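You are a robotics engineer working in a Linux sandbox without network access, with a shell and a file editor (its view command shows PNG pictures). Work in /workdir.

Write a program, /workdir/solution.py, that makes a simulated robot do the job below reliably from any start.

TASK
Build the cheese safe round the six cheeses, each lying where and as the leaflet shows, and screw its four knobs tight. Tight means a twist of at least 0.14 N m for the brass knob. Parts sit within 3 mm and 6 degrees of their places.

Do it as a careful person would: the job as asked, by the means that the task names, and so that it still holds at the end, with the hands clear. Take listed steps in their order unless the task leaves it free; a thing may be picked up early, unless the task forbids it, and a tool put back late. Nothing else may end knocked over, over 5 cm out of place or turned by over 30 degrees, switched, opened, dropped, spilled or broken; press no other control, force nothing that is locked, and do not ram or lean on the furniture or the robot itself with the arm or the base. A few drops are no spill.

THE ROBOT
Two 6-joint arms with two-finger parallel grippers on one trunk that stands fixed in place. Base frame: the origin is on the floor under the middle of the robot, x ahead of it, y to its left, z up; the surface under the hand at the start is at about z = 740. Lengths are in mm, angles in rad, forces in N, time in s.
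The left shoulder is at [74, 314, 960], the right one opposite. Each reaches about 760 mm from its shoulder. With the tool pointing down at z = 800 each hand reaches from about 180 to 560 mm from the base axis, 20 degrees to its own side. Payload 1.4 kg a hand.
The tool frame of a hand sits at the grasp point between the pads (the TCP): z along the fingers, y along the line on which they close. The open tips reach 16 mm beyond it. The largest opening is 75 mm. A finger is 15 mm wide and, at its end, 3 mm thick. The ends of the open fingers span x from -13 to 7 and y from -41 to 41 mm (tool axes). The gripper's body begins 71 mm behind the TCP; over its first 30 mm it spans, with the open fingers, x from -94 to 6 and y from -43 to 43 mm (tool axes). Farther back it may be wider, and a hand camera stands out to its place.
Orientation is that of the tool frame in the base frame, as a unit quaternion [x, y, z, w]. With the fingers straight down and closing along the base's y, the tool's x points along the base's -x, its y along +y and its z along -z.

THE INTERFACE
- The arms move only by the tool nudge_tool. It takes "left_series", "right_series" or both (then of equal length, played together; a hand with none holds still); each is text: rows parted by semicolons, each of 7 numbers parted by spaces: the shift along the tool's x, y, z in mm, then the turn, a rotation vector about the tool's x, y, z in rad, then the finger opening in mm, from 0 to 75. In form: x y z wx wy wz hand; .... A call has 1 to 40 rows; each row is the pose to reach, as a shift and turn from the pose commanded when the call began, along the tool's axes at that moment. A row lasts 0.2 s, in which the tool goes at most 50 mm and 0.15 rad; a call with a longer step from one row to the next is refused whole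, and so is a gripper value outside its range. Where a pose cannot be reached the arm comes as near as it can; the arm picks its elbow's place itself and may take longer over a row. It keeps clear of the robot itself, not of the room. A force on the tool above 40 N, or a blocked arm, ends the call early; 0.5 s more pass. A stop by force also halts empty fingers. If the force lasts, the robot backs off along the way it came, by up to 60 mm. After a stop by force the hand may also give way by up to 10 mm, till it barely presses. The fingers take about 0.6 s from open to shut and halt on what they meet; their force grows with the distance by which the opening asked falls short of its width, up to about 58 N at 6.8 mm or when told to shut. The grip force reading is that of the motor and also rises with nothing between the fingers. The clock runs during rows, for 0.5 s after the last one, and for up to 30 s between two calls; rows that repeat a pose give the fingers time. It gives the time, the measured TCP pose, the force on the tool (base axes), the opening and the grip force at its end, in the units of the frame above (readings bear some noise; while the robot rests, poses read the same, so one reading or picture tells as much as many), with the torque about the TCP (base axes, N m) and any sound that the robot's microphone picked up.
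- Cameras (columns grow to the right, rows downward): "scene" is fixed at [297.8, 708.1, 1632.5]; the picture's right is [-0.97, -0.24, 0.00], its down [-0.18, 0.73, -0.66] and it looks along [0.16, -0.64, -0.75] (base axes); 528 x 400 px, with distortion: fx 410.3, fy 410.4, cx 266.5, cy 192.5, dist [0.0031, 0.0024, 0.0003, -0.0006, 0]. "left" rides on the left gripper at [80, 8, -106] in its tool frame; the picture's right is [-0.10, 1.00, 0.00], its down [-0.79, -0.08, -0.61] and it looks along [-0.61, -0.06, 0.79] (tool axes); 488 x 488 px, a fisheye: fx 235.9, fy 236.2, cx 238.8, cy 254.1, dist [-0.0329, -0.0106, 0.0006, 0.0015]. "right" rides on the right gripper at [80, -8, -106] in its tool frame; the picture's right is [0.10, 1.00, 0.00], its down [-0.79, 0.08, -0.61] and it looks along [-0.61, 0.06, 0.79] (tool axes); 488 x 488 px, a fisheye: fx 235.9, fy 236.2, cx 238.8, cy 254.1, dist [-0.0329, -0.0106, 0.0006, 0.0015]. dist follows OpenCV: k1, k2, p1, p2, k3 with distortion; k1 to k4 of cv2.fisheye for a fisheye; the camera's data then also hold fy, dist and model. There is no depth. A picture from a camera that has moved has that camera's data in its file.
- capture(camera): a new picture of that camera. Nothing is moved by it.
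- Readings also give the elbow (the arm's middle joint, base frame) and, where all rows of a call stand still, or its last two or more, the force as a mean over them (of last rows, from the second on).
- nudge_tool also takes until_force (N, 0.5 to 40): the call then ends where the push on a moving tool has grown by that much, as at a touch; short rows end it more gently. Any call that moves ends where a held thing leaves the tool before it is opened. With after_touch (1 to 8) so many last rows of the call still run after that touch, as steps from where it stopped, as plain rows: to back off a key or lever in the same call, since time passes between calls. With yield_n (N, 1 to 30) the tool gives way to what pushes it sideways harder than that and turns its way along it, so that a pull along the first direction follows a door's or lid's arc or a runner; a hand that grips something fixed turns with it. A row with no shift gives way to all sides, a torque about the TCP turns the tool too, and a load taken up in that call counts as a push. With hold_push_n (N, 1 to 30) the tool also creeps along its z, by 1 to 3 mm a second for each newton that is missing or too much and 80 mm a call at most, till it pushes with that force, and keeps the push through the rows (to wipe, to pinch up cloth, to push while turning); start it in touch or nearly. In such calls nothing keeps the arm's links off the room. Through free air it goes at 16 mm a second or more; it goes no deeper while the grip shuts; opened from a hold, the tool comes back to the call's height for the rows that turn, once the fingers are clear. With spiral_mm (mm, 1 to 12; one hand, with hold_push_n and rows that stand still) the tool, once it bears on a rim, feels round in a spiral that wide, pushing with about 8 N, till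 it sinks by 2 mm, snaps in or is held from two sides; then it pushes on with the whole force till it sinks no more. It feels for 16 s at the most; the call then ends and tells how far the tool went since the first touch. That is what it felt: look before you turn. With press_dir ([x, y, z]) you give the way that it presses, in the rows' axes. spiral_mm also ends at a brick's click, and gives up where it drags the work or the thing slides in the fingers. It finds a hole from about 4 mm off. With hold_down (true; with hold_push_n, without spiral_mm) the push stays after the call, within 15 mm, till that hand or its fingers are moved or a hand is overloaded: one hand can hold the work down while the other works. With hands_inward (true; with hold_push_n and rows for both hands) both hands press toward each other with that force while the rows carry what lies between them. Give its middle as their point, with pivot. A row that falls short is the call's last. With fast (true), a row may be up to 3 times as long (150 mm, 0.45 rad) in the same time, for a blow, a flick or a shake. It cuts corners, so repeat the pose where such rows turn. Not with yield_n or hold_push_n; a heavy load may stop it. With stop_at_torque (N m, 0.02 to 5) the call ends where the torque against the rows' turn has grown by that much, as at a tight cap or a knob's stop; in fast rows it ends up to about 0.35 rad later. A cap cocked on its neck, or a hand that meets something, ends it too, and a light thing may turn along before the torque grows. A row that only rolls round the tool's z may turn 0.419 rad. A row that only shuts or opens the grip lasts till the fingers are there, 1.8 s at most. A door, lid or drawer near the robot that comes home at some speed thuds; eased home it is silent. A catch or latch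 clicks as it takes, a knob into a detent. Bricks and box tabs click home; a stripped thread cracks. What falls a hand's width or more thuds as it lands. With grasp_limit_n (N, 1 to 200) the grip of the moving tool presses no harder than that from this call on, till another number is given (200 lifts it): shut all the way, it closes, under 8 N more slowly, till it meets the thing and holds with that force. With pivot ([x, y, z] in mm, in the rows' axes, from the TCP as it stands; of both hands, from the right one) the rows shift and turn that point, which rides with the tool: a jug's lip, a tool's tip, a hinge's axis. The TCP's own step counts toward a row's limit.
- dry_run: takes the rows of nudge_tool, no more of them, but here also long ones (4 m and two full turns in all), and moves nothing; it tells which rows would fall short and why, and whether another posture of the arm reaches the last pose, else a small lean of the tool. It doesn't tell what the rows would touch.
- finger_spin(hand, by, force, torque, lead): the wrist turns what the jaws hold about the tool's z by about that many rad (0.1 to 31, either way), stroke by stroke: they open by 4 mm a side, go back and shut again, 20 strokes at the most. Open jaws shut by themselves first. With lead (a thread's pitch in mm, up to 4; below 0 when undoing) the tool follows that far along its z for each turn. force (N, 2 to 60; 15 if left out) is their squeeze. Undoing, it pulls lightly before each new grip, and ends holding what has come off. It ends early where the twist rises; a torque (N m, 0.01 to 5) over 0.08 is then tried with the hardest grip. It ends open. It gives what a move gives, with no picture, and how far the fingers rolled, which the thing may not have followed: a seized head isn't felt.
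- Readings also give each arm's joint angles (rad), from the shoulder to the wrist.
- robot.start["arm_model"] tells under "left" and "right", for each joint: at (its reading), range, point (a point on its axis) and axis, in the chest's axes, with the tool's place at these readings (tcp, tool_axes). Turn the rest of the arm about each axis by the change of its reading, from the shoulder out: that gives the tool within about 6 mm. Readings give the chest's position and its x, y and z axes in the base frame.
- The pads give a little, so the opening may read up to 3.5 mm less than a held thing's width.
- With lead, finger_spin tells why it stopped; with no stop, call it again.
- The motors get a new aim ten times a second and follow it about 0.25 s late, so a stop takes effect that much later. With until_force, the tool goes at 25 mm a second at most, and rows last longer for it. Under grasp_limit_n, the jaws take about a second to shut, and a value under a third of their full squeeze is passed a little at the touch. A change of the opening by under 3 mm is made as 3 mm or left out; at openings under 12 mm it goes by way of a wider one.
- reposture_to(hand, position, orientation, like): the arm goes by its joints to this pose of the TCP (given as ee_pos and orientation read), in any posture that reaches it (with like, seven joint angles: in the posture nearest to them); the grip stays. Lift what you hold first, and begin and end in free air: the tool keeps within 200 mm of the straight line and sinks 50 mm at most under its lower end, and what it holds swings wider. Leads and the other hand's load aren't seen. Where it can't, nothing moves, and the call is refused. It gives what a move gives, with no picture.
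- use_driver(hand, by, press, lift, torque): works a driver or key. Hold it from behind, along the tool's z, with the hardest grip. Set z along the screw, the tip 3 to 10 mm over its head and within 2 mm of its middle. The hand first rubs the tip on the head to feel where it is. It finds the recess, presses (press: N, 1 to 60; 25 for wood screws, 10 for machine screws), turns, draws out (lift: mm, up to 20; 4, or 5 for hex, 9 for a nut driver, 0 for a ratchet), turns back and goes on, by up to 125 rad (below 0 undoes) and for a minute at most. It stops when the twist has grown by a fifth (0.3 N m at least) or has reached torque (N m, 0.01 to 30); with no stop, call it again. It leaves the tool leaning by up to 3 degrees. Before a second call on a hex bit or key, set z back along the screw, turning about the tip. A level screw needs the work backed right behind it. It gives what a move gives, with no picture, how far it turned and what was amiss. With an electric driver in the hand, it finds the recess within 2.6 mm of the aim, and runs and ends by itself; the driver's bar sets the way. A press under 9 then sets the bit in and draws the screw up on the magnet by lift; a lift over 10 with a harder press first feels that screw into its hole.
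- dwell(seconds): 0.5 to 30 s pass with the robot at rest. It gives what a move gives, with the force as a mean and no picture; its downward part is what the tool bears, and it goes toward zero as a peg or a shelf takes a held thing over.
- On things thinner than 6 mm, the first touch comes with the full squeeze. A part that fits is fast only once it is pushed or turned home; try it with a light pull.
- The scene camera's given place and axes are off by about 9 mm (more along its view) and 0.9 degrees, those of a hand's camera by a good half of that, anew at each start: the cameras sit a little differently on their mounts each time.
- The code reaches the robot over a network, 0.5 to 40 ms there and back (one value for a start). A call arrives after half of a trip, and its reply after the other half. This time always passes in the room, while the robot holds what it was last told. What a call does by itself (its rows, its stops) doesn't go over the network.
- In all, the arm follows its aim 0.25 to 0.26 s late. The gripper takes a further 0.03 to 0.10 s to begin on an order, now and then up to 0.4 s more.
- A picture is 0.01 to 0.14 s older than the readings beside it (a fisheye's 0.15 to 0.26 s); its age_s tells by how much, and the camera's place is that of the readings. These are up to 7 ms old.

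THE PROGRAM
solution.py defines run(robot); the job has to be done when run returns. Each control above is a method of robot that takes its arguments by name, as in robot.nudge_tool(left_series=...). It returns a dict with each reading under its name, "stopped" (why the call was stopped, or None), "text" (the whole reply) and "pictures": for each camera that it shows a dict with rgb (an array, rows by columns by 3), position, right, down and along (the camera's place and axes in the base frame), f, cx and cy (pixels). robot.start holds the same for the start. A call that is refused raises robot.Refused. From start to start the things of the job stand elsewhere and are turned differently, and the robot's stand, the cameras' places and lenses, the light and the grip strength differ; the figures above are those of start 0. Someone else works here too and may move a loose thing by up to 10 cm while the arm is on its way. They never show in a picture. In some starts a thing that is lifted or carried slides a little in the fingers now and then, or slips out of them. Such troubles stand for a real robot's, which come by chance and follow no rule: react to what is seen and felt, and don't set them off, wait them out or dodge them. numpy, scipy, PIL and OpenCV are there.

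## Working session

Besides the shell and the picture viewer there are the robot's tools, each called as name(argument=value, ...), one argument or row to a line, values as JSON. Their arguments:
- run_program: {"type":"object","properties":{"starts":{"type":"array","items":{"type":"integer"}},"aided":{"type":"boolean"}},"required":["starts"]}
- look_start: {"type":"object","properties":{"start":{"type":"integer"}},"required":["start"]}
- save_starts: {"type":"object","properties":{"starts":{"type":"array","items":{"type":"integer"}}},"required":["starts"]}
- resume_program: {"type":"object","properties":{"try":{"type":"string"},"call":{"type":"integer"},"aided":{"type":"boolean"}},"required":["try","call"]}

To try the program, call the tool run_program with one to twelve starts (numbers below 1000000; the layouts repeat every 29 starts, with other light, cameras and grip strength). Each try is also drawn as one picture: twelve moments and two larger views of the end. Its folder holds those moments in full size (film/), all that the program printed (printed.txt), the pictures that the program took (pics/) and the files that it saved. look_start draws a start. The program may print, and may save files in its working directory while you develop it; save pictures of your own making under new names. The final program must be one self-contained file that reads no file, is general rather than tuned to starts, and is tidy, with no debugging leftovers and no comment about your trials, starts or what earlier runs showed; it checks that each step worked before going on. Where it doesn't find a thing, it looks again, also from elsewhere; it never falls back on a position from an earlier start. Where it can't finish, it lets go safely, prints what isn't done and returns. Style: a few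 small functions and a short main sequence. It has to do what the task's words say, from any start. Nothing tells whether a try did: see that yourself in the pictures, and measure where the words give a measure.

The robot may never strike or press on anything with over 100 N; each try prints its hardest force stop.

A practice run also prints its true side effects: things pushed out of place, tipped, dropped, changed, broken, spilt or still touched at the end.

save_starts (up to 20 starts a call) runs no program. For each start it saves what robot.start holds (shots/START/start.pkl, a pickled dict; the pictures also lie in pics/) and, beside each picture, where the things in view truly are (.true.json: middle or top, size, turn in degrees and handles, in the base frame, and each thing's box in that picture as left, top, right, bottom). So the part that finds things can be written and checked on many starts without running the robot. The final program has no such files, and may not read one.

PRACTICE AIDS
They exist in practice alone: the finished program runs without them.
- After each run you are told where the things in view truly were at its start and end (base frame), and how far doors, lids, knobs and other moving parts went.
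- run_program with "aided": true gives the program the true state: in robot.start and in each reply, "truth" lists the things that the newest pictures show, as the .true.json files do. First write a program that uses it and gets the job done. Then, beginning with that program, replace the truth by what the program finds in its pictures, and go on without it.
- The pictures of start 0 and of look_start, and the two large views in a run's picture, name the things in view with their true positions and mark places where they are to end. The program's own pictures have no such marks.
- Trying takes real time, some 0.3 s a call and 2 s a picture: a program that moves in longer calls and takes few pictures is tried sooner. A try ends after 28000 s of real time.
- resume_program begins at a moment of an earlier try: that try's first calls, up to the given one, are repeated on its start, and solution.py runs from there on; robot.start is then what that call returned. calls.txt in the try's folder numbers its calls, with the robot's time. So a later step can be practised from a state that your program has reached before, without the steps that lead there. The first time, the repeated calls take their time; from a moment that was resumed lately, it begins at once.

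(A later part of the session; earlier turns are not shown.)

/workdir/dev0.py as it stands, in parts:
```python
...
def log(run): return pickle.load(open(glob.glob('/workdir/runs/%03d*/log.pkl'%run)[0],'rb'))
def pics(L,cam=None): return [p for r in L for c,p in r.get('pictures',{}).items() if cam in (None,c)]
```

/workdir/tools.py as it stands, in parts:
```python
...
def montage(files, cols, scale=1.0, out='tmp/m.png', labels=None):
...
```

View /workdir/tmp/a.png

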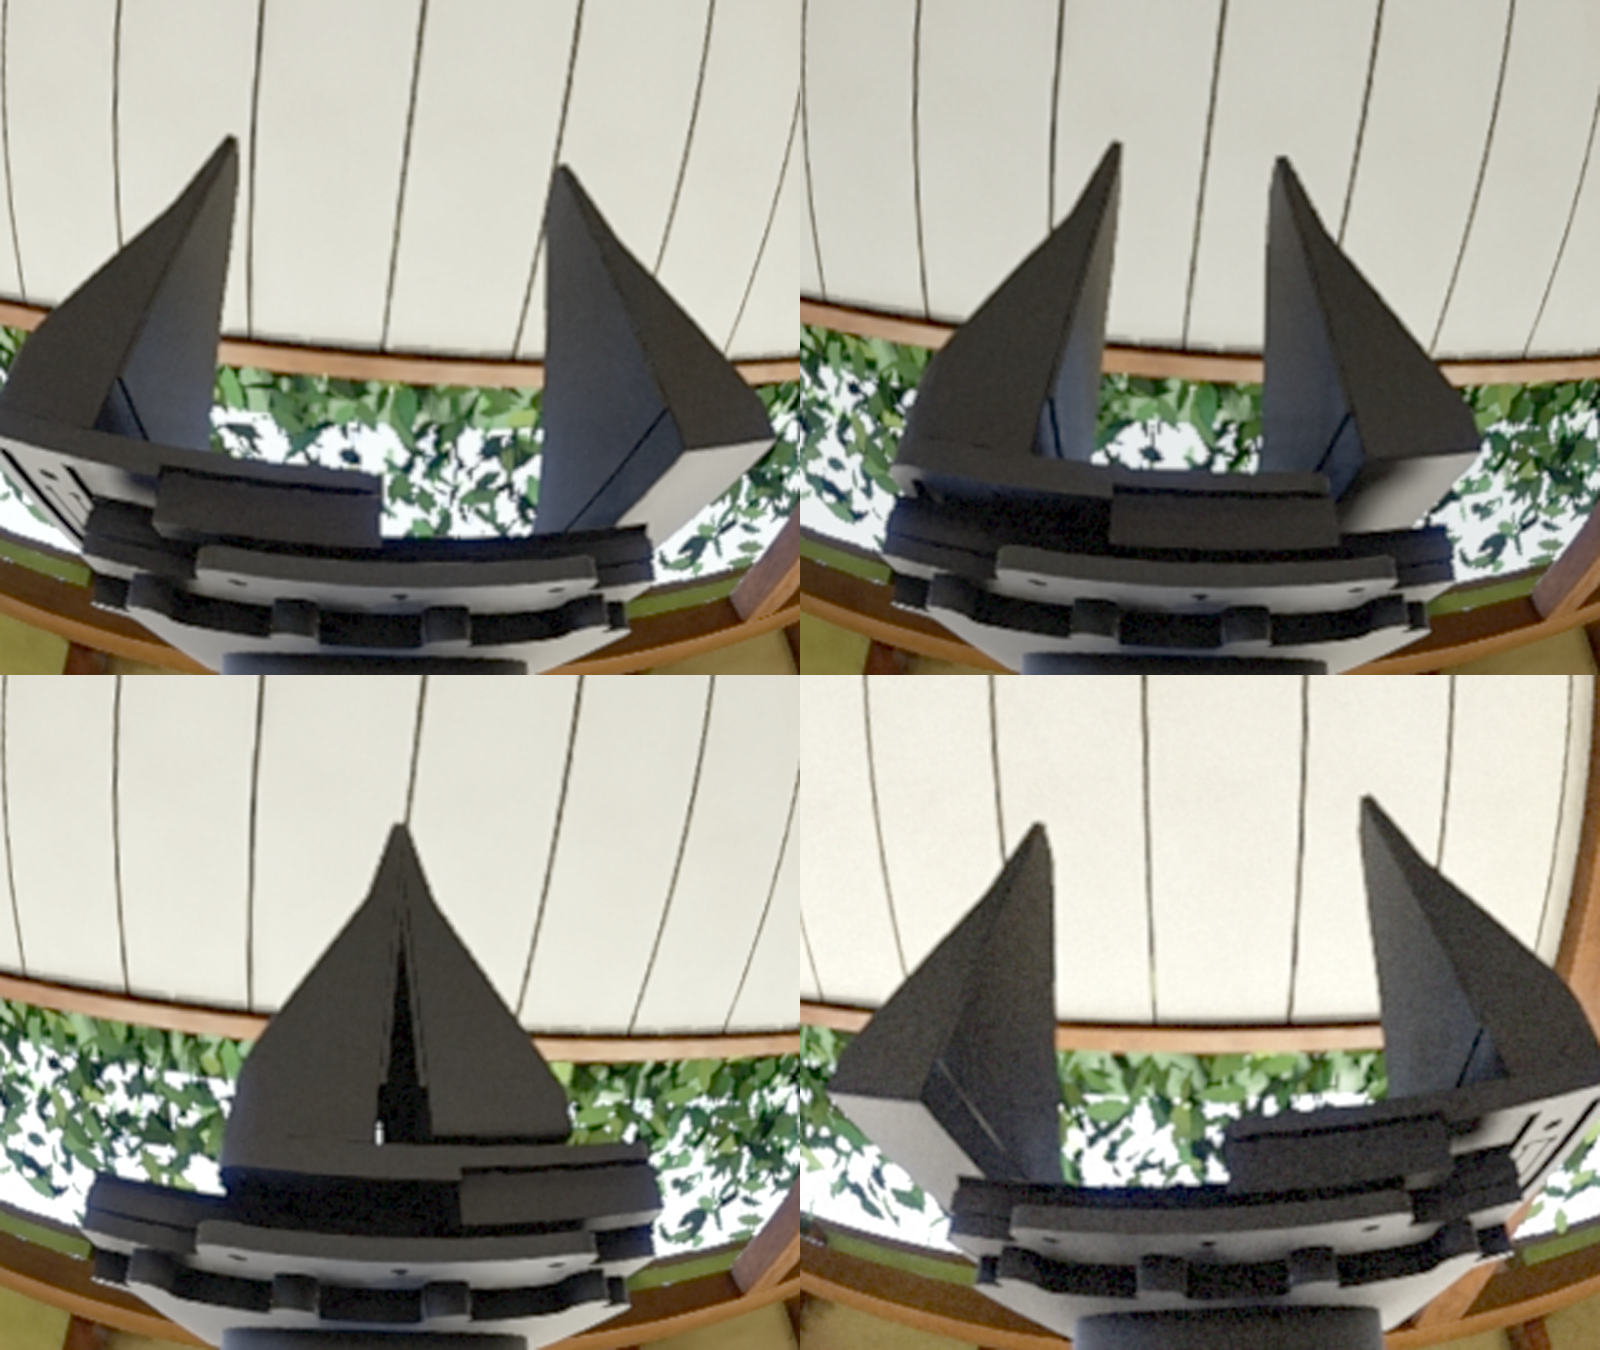

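View /workdir/tmp/b.png

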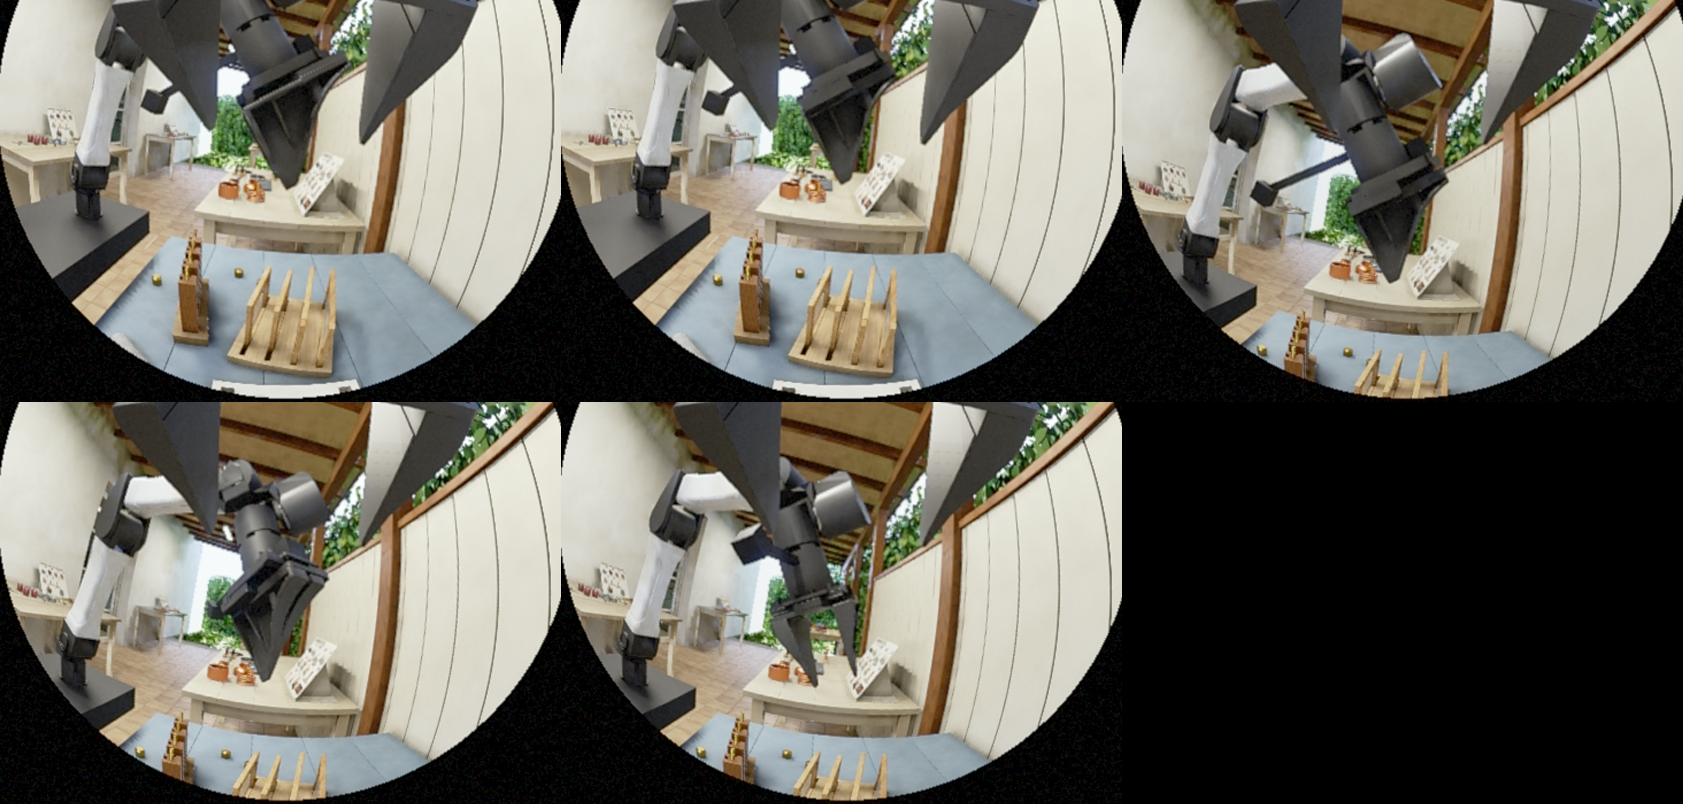

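```bash
cd /workdir; ls; ls runs src; cat src/k.py src/cam0.py src/x0.py src/e1.py
```

```text
ba.py
dev0.py
fit2.py
fit3.py
fitarm.py
kin.py
pics
runs
shots
solution.py
src
start0
tmp
tools.py
runs:
002_start1
004_start2
005_start2
006_start4
007_start4
008_start4
009_start4
010_start5
011_start17
011_start19
011_start4
011_start8
012_start17
012_start19
012_start8
013_start8

src:
cam0.py
e1.py
k.py
x0.py
import numpy as np
import cv2
from scipy.spatial.transform import Rotation

SIDE = {"left": 1.0, "right": -1.0}
Q_LOW = np.array([-2.583, -1.536, 0.035, -1.536, 0.035, -2.059])
Q_HIGH = np.array([3.019, 2.059, 3.054, 1.536, 3.107, 2.059])
UPPER, FORE, FORE_BEND = 264.0, np.hypot(245.0, 60.0), np.arctan2(60.0, 245.0)
EX, EY, EZ = np.eye(3)
DOWN = np.diag([-1.0, 1.0, -1.0])


def rot(v):
    return cv2.Rodrigues(np.asarray(v, float))[0]


def rotvec(R):
    return Rotation.from_matrix(R).as_rotvec()


def pose(p=(0, 0, 0), R=None):
    T = np.eye(4)
    T[:3, 3] = p
    if R is not None:
        T[:3, :3] = R
    return T


def inv(T):
    return pose(-T[:3, :3].T @ T[:3, 3], T[:3, :3].T)


def apply(T, P):
    return np.asarray(P, float) @ T[:3, :3].T + T[:3, 3]


def chain(hand, q):
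    """Joint points, joint axes and tool pose for six joint angles."""
    s = SIDE[hand]
    links = (((60, 300 * s, 960), -s * EZ, q[0]), ((20, 0, 0), EY, q[1]), ((0, 0, 264), EY, q[2] - np.pi / 2),
             ((245, 0, 60), EY, q[3] - np.pi / 2), ((0, 0, -74), s * EX, q[4] - np.pi / 2), ((0, 0, 0), s * EZ, q[5]))
    p, R, points, axes = np.zeros(3), np.eye(3), [], []
    for step, axis, angle in links:
        p = p + R @ step
        points.append(p)
        axes.append(R @ axis)
        R = R @ rot(axis * angle)
    return np.array(points), np.array(axes), pose(p + R @ (-44.0, 0, -166.3), R @ DOWN)


def fk(hand, q):
    return chain(hand, q)[2]


def ik(hand, T):
    """Joint angles (elbow up) for a tool pose, and how far inside the arm's limits they lie (rad)."""
    s = SIDE[hand]
    w = T[:3, 3] - 44.0 * T[:3, 0] - 166.3 * T[:3, 2] - (60, 300 * s, 960)
    turn = np.arctan2(w[1], w[0])
    R = rot(-turn * EZ) @ T[:3, :3] @ DOWN
    side = np.arcsin(np.clip(-R[1, 2], -1, 1))
    pitch = np.arctan2(R[0, 2], R[2, 2])
    roll = np.arctan2(R[1, 0], R[1, 1])
    r, z = np.hypot(w[0], w[1]) - 20 + 74 * np.sin(pitch), w[2] + 74 * np.cos(pitch)
    d = np.hypot(r, z)
    bend = np.arccos(np.clip((d * d - UPPER ** 2 - FORE ** 2) / (2 * UPPER * FORE), -1, 1))
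    q2 = np.arctan2(r, z) - np.arctan2(FORE * np.sin(bend), UPPER + FORE * np.cos(bend))
    q4 = bend + FORE_BEND
    q = np.array([-s * turn, q2, q4, pitch - q2 - q4 + np.pi, s * side + np.pi / 2, s * roll])
    return q, min(np.min(q - Q_LOW), np.min(Q_HIGH - q), (UPPER + FORE - d) / 100)


def tool_frame(yaw, tilt=0.0, lean=0.0):
    """Fingers down, camera side facing away from `yaw`, tips swung ahead by `tilt` and to the left by `lean`."""
    return rot(yaw * EZ) @ rot(-tilt * EY) @ rot(lean * EX) @ DOWN
def cam_pose(pic):
    return pose(pic["position"], np.column_stack([pic["right"], pic["down"], pic["along"]]))
def project(pic, C, P):
    X = apply(inv(C), P); k = pic["dist"]
    if pic["model"] == "fisheye":
        r = np.hypot(X[..., 0], X[..., 1]) + 1e-9; t = np.arctan2(r, X[..., 2]); t2 = t * t
        s = t * (1 + t2 * (k[0] + t2 * (k[1] + t2 * (k[2] + t2 * k[3])))) / r
        x, y = X[..., 0] * s, X[..., 1] * s
    else:
        x, y = X[..., 0] / X[..., 2], X[..., 1] / X[..., 2]; r2 = x * x + y * y
        s = 1 + r2 * (k[0] + r2 * (k[1] + r2 * k[4]))
        x, y = x * s + 2 * k[2] * x * y + k[3] * (r2 + 2 * x * x), y * s + k[2] * (r2 + 2 * y * y) + 2 * k[3] * x * y
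    return np.stack([pic["f"] * x + pic["cx"], pic["fy"] * y + pic["cy"]], -1)
def rays(pic, uv):
    uv = np.asarray(uv, float); x = (uv[..., 0] - pic["cx"]) / pic["f"]; y = (uv[..., 1] - pic["cy"]) / pic["fy"]; k = pic["dist"]
    if pic["model"] == "fisheye":
        d = np.hypot(x, y) + 1e-9; t = d.copy()
        for _ in range(8):
            t2 = t * t; t = d / (1 + t2 * (k[0] + t2 * (k[1] + t2 * (k[2] + t2 * k[3]))))
        return np.stack([x / d * np.sin(t), y / d * np.sin(t), np.cos(t)], -1)
    r2 = x*x+y*y; s = 1 + r2*(k[0]+r2*k[1])
    v = np.stack([x/s, y/s, np.ones_like(x)], -1)
    return v / np.linalg.norm(v, axis=-1, keepdims=True)
def on_plane(pic, C, uv, z):
    d = rays(pic, uv) @ C[:3, :3].T
    return C[:3, 3] + d * ((z - C[2, 3]) / d[..., 2])[..., None]
import pickle, time
LOG = []
class Arm0:
    def __init__(s, robot, hand):
        s.robot, s.hand = robot, hand
        s.take(robot.start); s.cmd = s.T.copy(); s.width = 75.0
    def take(s, r):
        s.r = r
        if s.hand + "_ee_pos" in r:
            s.q = np.delete(r[s.hand + "_joint angles"], 2)
            s.T = pose(r[s.hand + "_ee_pos"], Rotation.from_quat(r[s.hand + "_orientation"]).as_matrix())
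    def play(s, poses, widths=None, **kw):
        for k in range(0, len(poses), 40):
            rows = []
            for i, T in enumerate(poses[k:k + 40]):
                D = inv(s.cmd) @ T
                w = s.width if widths is None else widths[k + i]
                rows.append(" ".join("%.4f" % v for v in (*D[:3, 3], *rotvec(D[:3, :3]), w)))
            r = s.robot.nudge_tool(**{s.hand + "_series": "; ".join(rows)}, **kw)
            s.cmd = T.copy(); s.width = w; s.take(r)
            LOG.append(dict(r, hand=s.hand, cmd=s.cmd.copy()))
            if r["stopped"]: print("STOP", r["stopped"]); break
        return r
    def go(s, T, step=30.0, turn=0.12, joint=True, **kw):
        qa, qb = ik(s.hand, s.cmd)[0], ik(s.hand, T)[0]
        D = inv(s.cmd) @ T
        n = int(max(np.linalg.norm(D[:3, 3]) / step, np.linalg.norm(rotvec(D[:3, :3])) / turn, np.abs(qa - qb).max() / turn if joint else 0)) + 1
        if joint: P = [fk(s.hand, qa + (qb - qa) * i / n) for i in range(1, n + 1)]
        else: P = [s.cmd @ pose(D[:3, 3] * i / n, rot(rotvec(D[:3, :3]) * i / n)) for i in range(1, n + 1)]
        return s.play(P+[P[-1]]*3, **kw)
    def look(s, cam=None):
        r = s.robot.capture(camera=cam or s.hand)
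        LOG.append(dict(r, hand=s.hand, cmd=s.cmd.copy()))
        return r
def thing(r, name): return [t for t in (r["truth"]["things"] if isinstance(r["truth"], dict) else r["truth"]) if t["name"] == name]
def run(robot):
    A,B=Arm0(robot,"right"),Arm0(robot,"left")
    LOG.append(robot.start)
    A.go(pose((330,-300,1000),tool_frame(0,0.3))); B.go(pose((330,300,1000),tool_frame(0,0.3)))
    # fingers against the wall
    for H in (A,B):
        H.go(pose((500,SIDE[H.hand]*250,1150),tool_frame(0,1.25)))
        for w in (75,55,35,15,0,75):
            H.width=w; H.play([H.cmd]*6); H.look()
    # each sees the other
    A.go(pose((430,-200,1080),tool_frame(0.3,0.6)))
    B.go(pose((450,100,1060),tool_frame(0,0.6)))
    A.go(pose((440,-50,1110),tool_frame(1.45,1.0))); A.look()
    B.width=0; B.play([B.cmd]*6); A.look()
    A.go(pose((440,-60,1170),tool_frame(1.45,1.3))); A.look()
    B.go(pose((450,110,1060),tool_frame(-1.0,0.6))); A.look()
    B.width=40; B.go(pose((450,100,1060),tool_frame(1.3,0.1,-0.45))); A.look()
    A.look("scene")
    pickle.dump(LOG,open("log.pkl","wb"))
```

```bash
cd /workdir; cat dev0.py tools.py fitarm.py; ls runs/013_start8 runs/013_start8/pics
```

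```text
from tools import *
for f in ('k','cam0'): exec(open('/workdir/src/%s.py'%f).read())
np.set_printoptions(precision=2,suppress=True,linewidth=170)
def start(s): return pickle.load(open('/workdir/shots/%d/start.pkl'%s,'rb'))
def pinhole(pic, uv, fov=40, n=700, up=(0,1,0), img=None):
    z=rays(pic,uv); y=-np.array(up,float); x=np.cross(y,z); x/=np.linalg.norm(x); y=np.cross(z,x)
    g=np.linspace(-1,1,n)*np.tan(np.radians(fov/2)); X,Y=np.meshgrid(g,g)
    D=z+X[...,None]*x+Y[...,None]*y
    m=project(pic,np.eye(4),D).astype(np.float32)
    return cv2.remap(pic['rgb'][...,::-1] if img is None else img,m[...,0],m[...,1],cv2.INTER_CUBIC)
def log(run): return pickle.load(open(glob.glob('/workdir/runs/%03d*/log.pkl'%run)[0],'rb'))
def pics(L,cam=None): return [p for r in L for c,p in r.get('pictures',{}).items() if cam in (None,c)]
import cv2, numpy as np, json, pickle, glob, os
def montage(files, cols, scale=1.0, out='tmp/m.png', labels=None):
    ims=[cv2.imread(f) if isinstance(f,str) else f for f in files]
    ims=[cv2.resize(i,None,fx=scale,fy=scale,interpolation=cv2.INTER_CUBIC if scale>1 else cv2.INTER_AREA) for i in ims]
    h=max(i.shape[0] for i in ims); w=max(i.shape[1] for i in ims)
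    rows=(len(ims)+cols-1)//cols
    M=np.zeros((rows*h,cols*w,3),np.uint8)
    for k,i in enumerate(ims):
        r,c=divmod(k,cols); M[r*h:r*h+i.shape[0],c*w:c*w+i.shape[1]]=i
        if labels: cv2.putText(M,str(labels[k]),(c*w+4,r*h+16),0,0.55,(0,255,0),2)
    cv2.imwrite(out,M)
from dev0 import *
from scipy.optimize import least_squares
import sys
def torque(hand,q):
    P,A,T=chain(hand,q)
    pts=[(1,1.24,(P[1]+P[2])/2),(2,.85,P[2]*.5+P[3]*.5),(3,.46,(P[3]+P[4])/2),(4,.35,apply(T,(-44,0,-150))),(5,.6,apply(T,(-40,0,-90)))]
    return np.array([sum(m*9.81*np.cross(p-P[i],-EZ)@A[i]/1000 for k,m,p in pts if k>=i) for i in range(6)])
def se3(x): return pose(x[:3],rot(x[3:6]))
def load(d):
    V,X,S=pickle.load(open(d+'/ba.pkl','rb'))
    for v in V:
        v['tau']=torque(v['hand'],v['q']); v['M']=inv(fk(v['hand'],v['q']))@v['C0']
        dirn=np.zeros(6)
        for a,b in zip(v['hist'][:-1],v['hist'][1:]): dirn=np.clip(dirn+(b-a)/0.01,-1,1)
        v['dir']=dirn
    for h in SIDE:
        Ms=np.array([v['M'] for v in V if v['hand']==h]); M=pose(Ms[:,:3,3].mean(0),Rotation.from_matrix(Ms[:,:3,:3]).mean().as_matrix())
        for v in V:
            if v['hand']==h: v['M']=M
    return V,X
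if __name__=='__main__':
 for d in sys.argv[1:]:
  V,X=load(d)
  for mode in ('off','off+c','off+c+b','off+c+b+s'):
    def model(x,v):
        p=x[7:37] if v['hand']=='left' else x[37:67]
        q=v['q']+p[:6]+(p[12:18]*v['tau'] if '+c' in mode else 0)+(p[18:24]*v['dir'] if '+b' in mode else 0)+(p[24:30]*np.tanh(v['tau']/0.1) if '+s' in mode else 0)
        return fk(v['hand'],q)@v['M']@se3(p[6:12])
    def world(x,C):
        C=C.copy(); C[:3,3]=(C[:3,3]-(400,0,1000))*(1+x[6]); C=se3(x)@C; C[:3,3]+=(400,0,1000); return C
    def res(x):
        o=[]
        for v in V:
            A,B=model(x,v),world(x,v['C']); o.append(np.r_[B[:3,3]-A[:3,3],rotvec(B[:3,:3]@A[:3,:3].T)*400])
        pr=np.r_[[0]*7,([1/.03]*6+[1/4]*3+[1/.01]*3+[1/.03]*6+[1/.02]*12)*2]
        return np.r_[np.ravel(o),x*pr*.5]
    s=least_squares(res,np.zeros(67),x_scale='jac',loss='soft_l1',max_nfev=12); e=s.fun[:6*len(V)].reshape(-1,6)
    print(d,mode,'rms mm',e[:,:3].std(0),'deg',np.degrees(e[:,3:].std(0)/400))
    if mode in('off+c+b+s',):
      for p in (s.x[7:37],s.x[37:]): print('  off',np.degrees(p[:6]),'cam',p[6:9],np.degrees(p[9:12]),'\n    comp',np.degrees(p[12:18]),'back',np.degrees(p[18:24]),'sign',np.degrees(p[24:]))
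runs/013_start8:
calls.txt
film
film.png
log.pkl
pics
printed.txt
solution.py

runs/013_start8/pics:
000_left.json
000_left.png
000_right.json
000_right.png
000_scene.json
000_scene.png
006_right.json
006_right.png
008_right.json
008_right.png
011_right.json
011_right.png
013_right.json
013_right.png
015_right.json
015_right.png
018_right.json
018_right.png
021_left.json
021_left.png
024_left.json
024_left.png
026_left.json
026_left.png
028_left.json
028_left.png
031_left.json
031_left.png
033_left.json
033_left.png
038_right.json
038_right.png
041_right.json
041_right.png
043_right.json
043_right.png
045_right.json
045_right.png
048_right.json
048_right.png
049_scene.json
049_scene.png
```

```bash
cd /workdir; export OMP_NUM_THREADS=1; python -c "
from dev0 import *
montage(['shots/%d/pics/000_scene.png'%s for s in (0,1,2,3,4,5)],3,1.2,'tmp/m.png')
L=log(5);P=pics(L);print(len(P))
montage([p['rgb'][::-1,::-1,::-1].copy() for p in P[3:7]],2,1.6,'tmp/m2.png')
"; ls tmp | head -50; cat shots/0/pics/000_scene.true.json | head -c 1500
```

```text
11
a.png
b.png
m.png
m2.png
o1
o2
{"time_s": 0.0, "things": [{"name": "marble base", "centre": [688.0, 15.0, 752.0], "size": [240.0, 190.0, 24.0], "yaw": 176.0, "tilt": 0, "foot_top_z": [740.0, 764.0], "box": [130, 162, 239, 237]}, {"name": "grooved post", "centre": [494.0, 318.0, 820.0], "size": [26.0, 26.0, 147.0], "yaw": 89.0, "tilt": 0, "foot_top_z": [747.0, 894.0], "box": [207, 278, 227, 316]}, {"name": "grooved post", "centre": [493.0, 268.0, 820.0], "size": [26.0, 26.0, 147.0], "yaw": 89.0, "tilt": 0, "foot_top_z": [747.0, 894.0], "box": [215, 258, 234, 296]}, {"name": "grooved post", "centre": [492.0, 218.0, 820.0], "size": [26.0, 26.0, 147.0], "yaw": 89.0, "tilt": 0, "foot_top_z": [747.0, 894.0], "box": [223, 239, 240, 277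]}, {"name": "grooved post", "centre": [492.0, 168.0, 820.0], "size": [26.0, 26.0, 147.0], "yaw": 89.0, "tilt": 0, "foot_top_z": [747.0, 894.0], "box": [230, 221, 246, 260]}, {"name": "short gauze panel", "centre": [573.0, 240.0, 800.0], "size": [134.0, 8.0, 108.0], "yaw": -90.0, "tilt": 0, "foot_top_z": [746.0, 854.0], "box": [180, 227, 209, 301]}, {"name": "short gauze panel", "centre": [611.0, 240.0, 800.0], "size": [134.0, 8.0, 108.0], "yaw": -90.0, "tilt": 0, "foot_top_z": [746.0, 854.0], "box": [164, 224, 193, 297]}, {"name": "long gauze panel", "centre": [649.0, 240.0, 800.0], "size": [184.0, 8.0, 108.0], "yaw": -90.0, "tilt": 0, "foot_top_z": [746.0, 854.0], "box": [142, 213, 183, 302]}, {"name": "long gauze panel", "centre": [687.0, 240.0, 800.0], "size": [184.0, 8.0, 108.0
```

View /workdir/tmp/m.png

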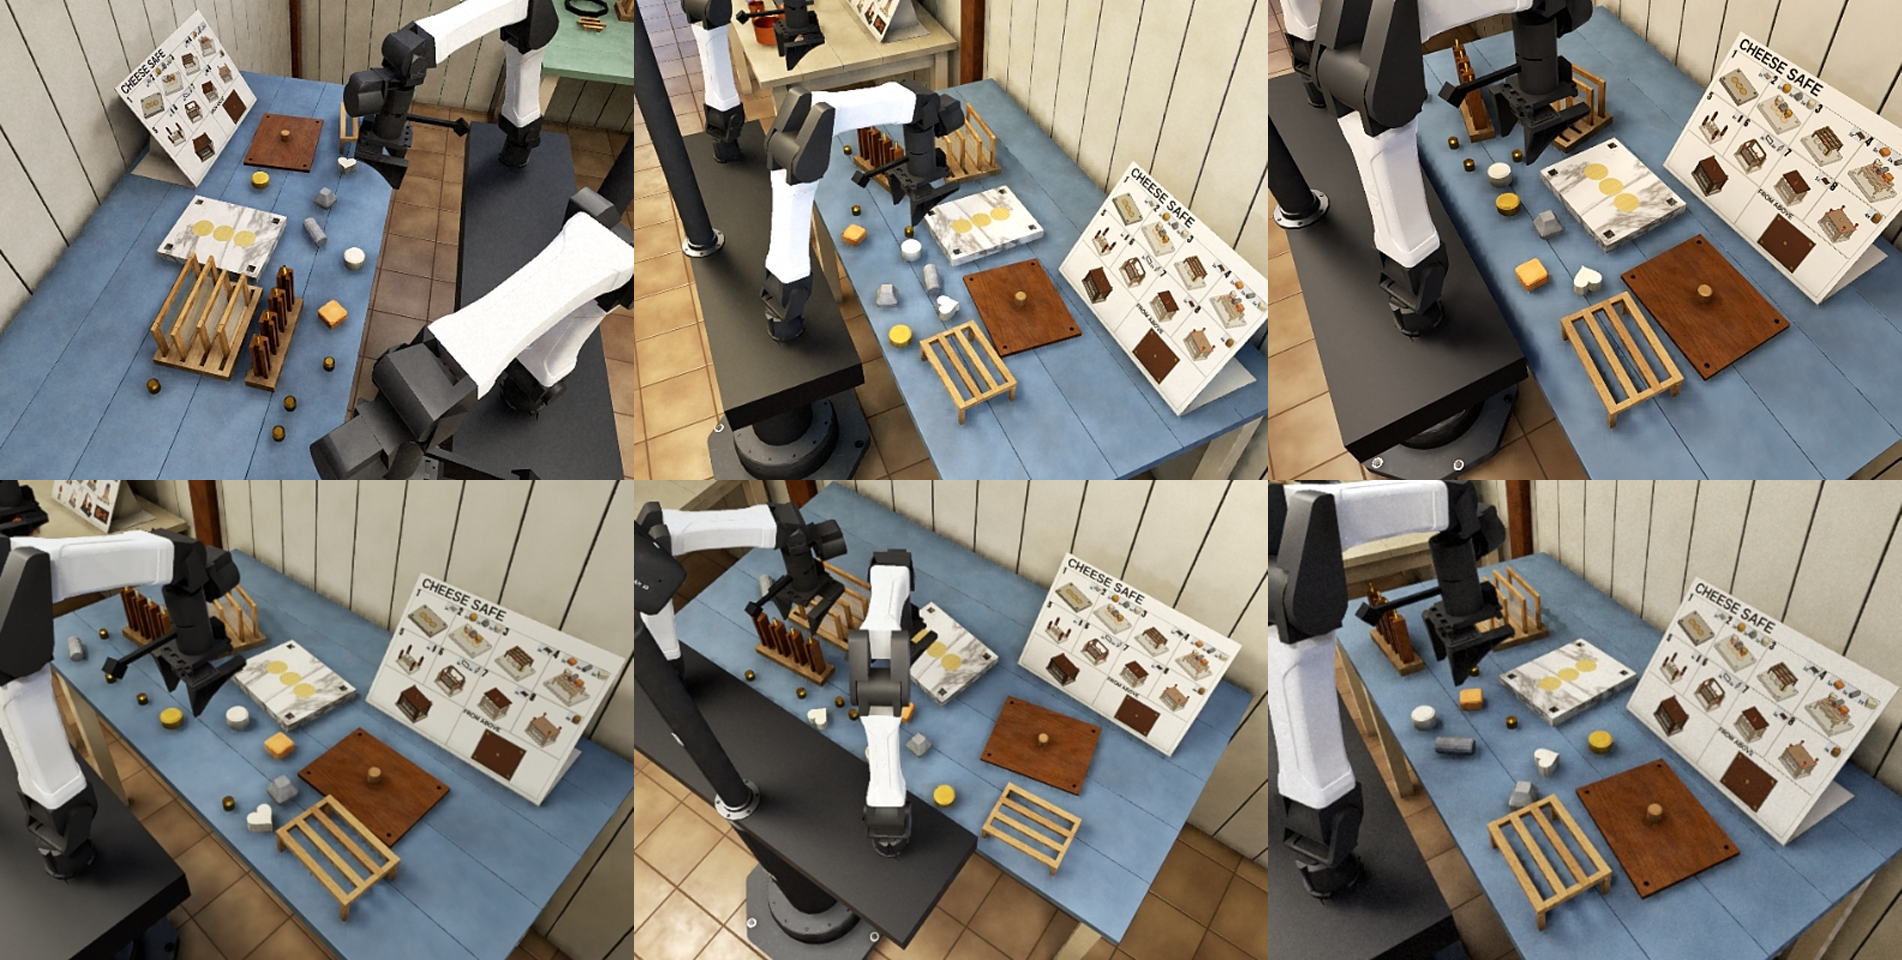

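View /workdir/tmp/m2.png

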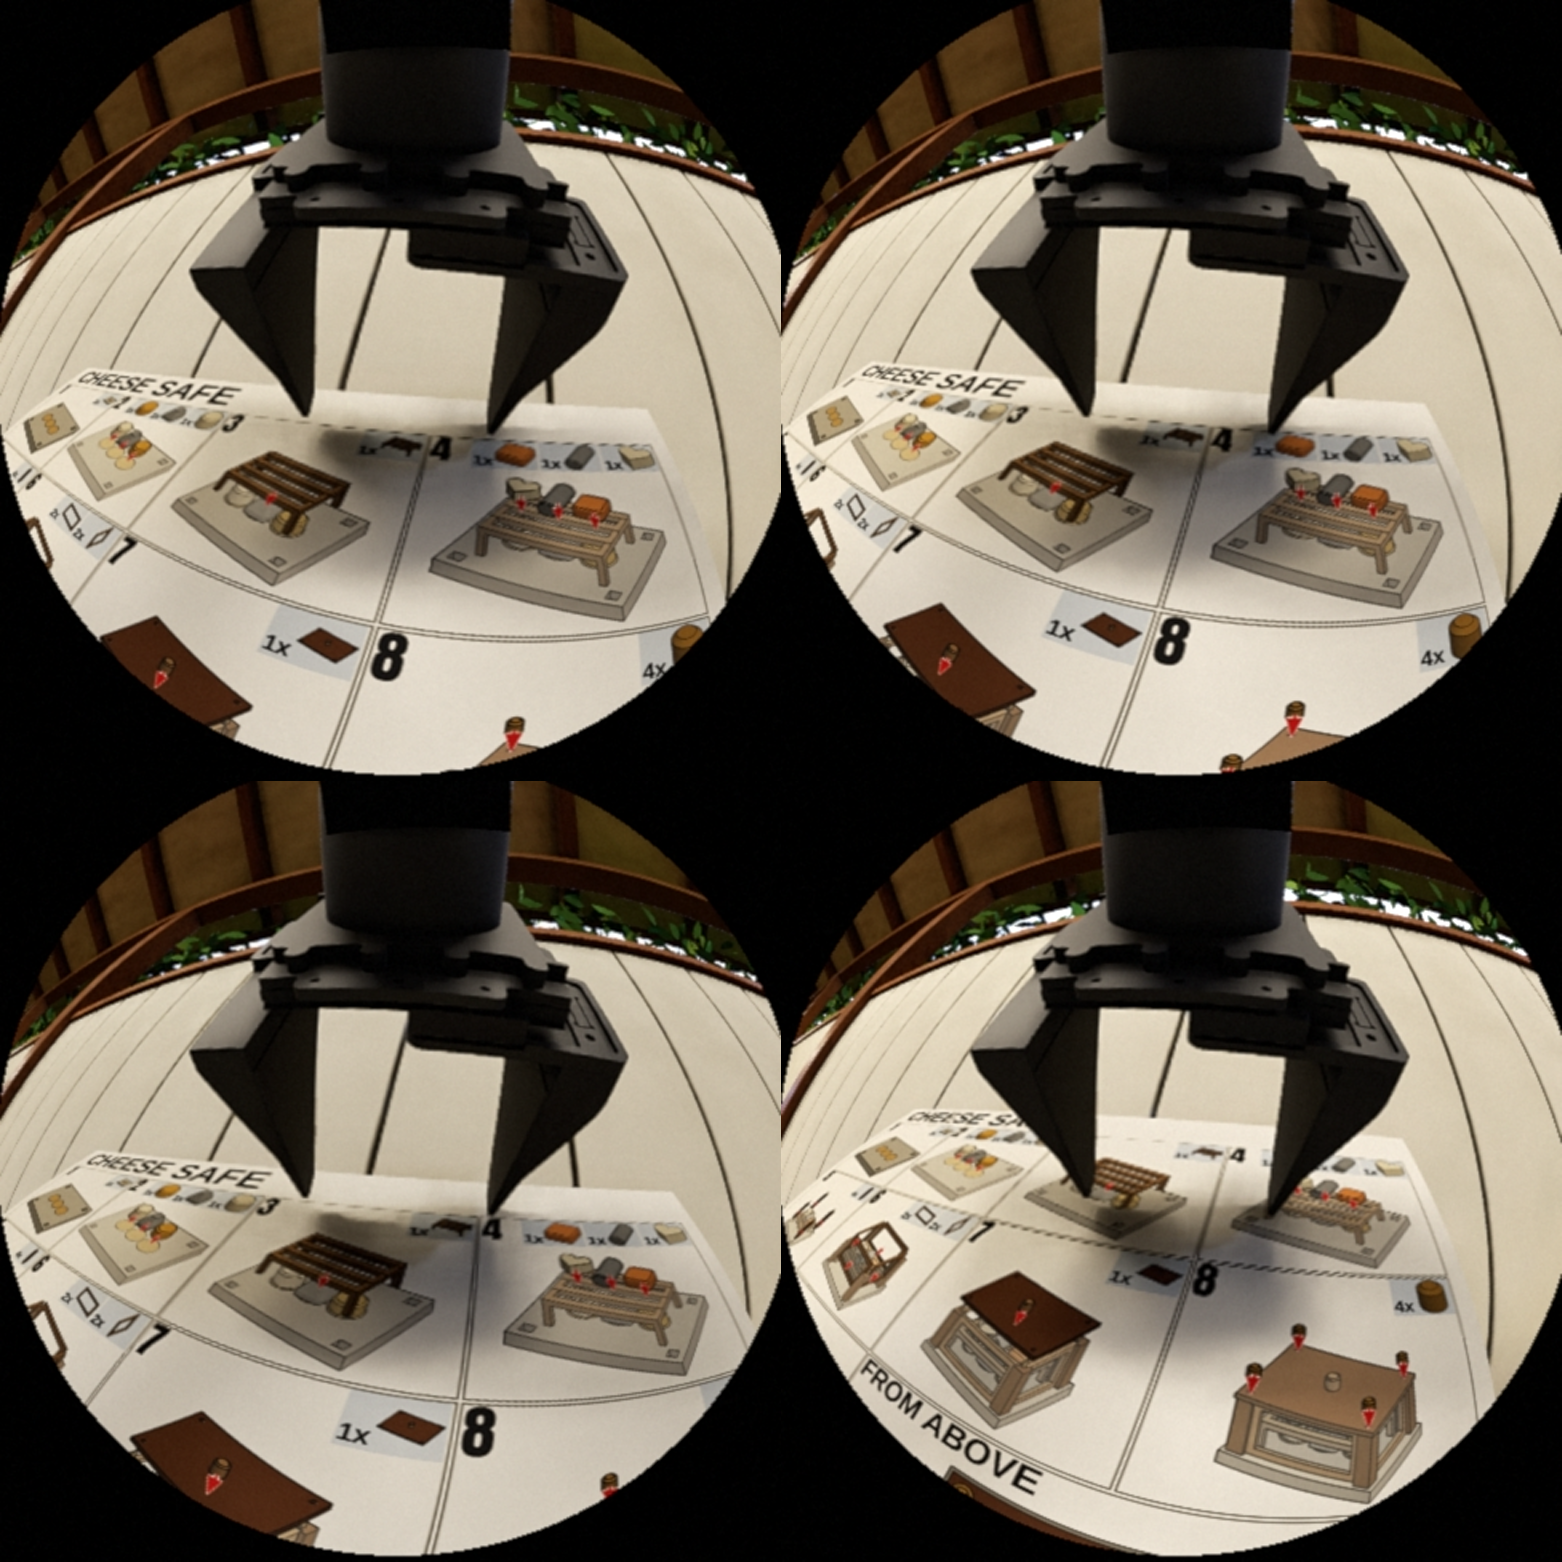

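```bash
cd /workdir; export OMP_NUM_THREADS=1; python -c "
from dev0 import *
L=log(6);P=pics(L);print(len(P))
P=[p for p in P if p['model']=='fisheye']
montage([p['rgb'][::-1,::-1,::-1][150:].copy() for p in P[2:]],6,0.66,'tmp/m.png',labels=list(range(2,50)))
L=log(13);P=[p for p in pics(L) if p['model']=='fisheye']
montage([p['rgb'][::-1,::-1,::-1].copy() for p in P[2:7]+P[14:]],5,0.8,'tmp/m2.png')
"
```

```text
37
```

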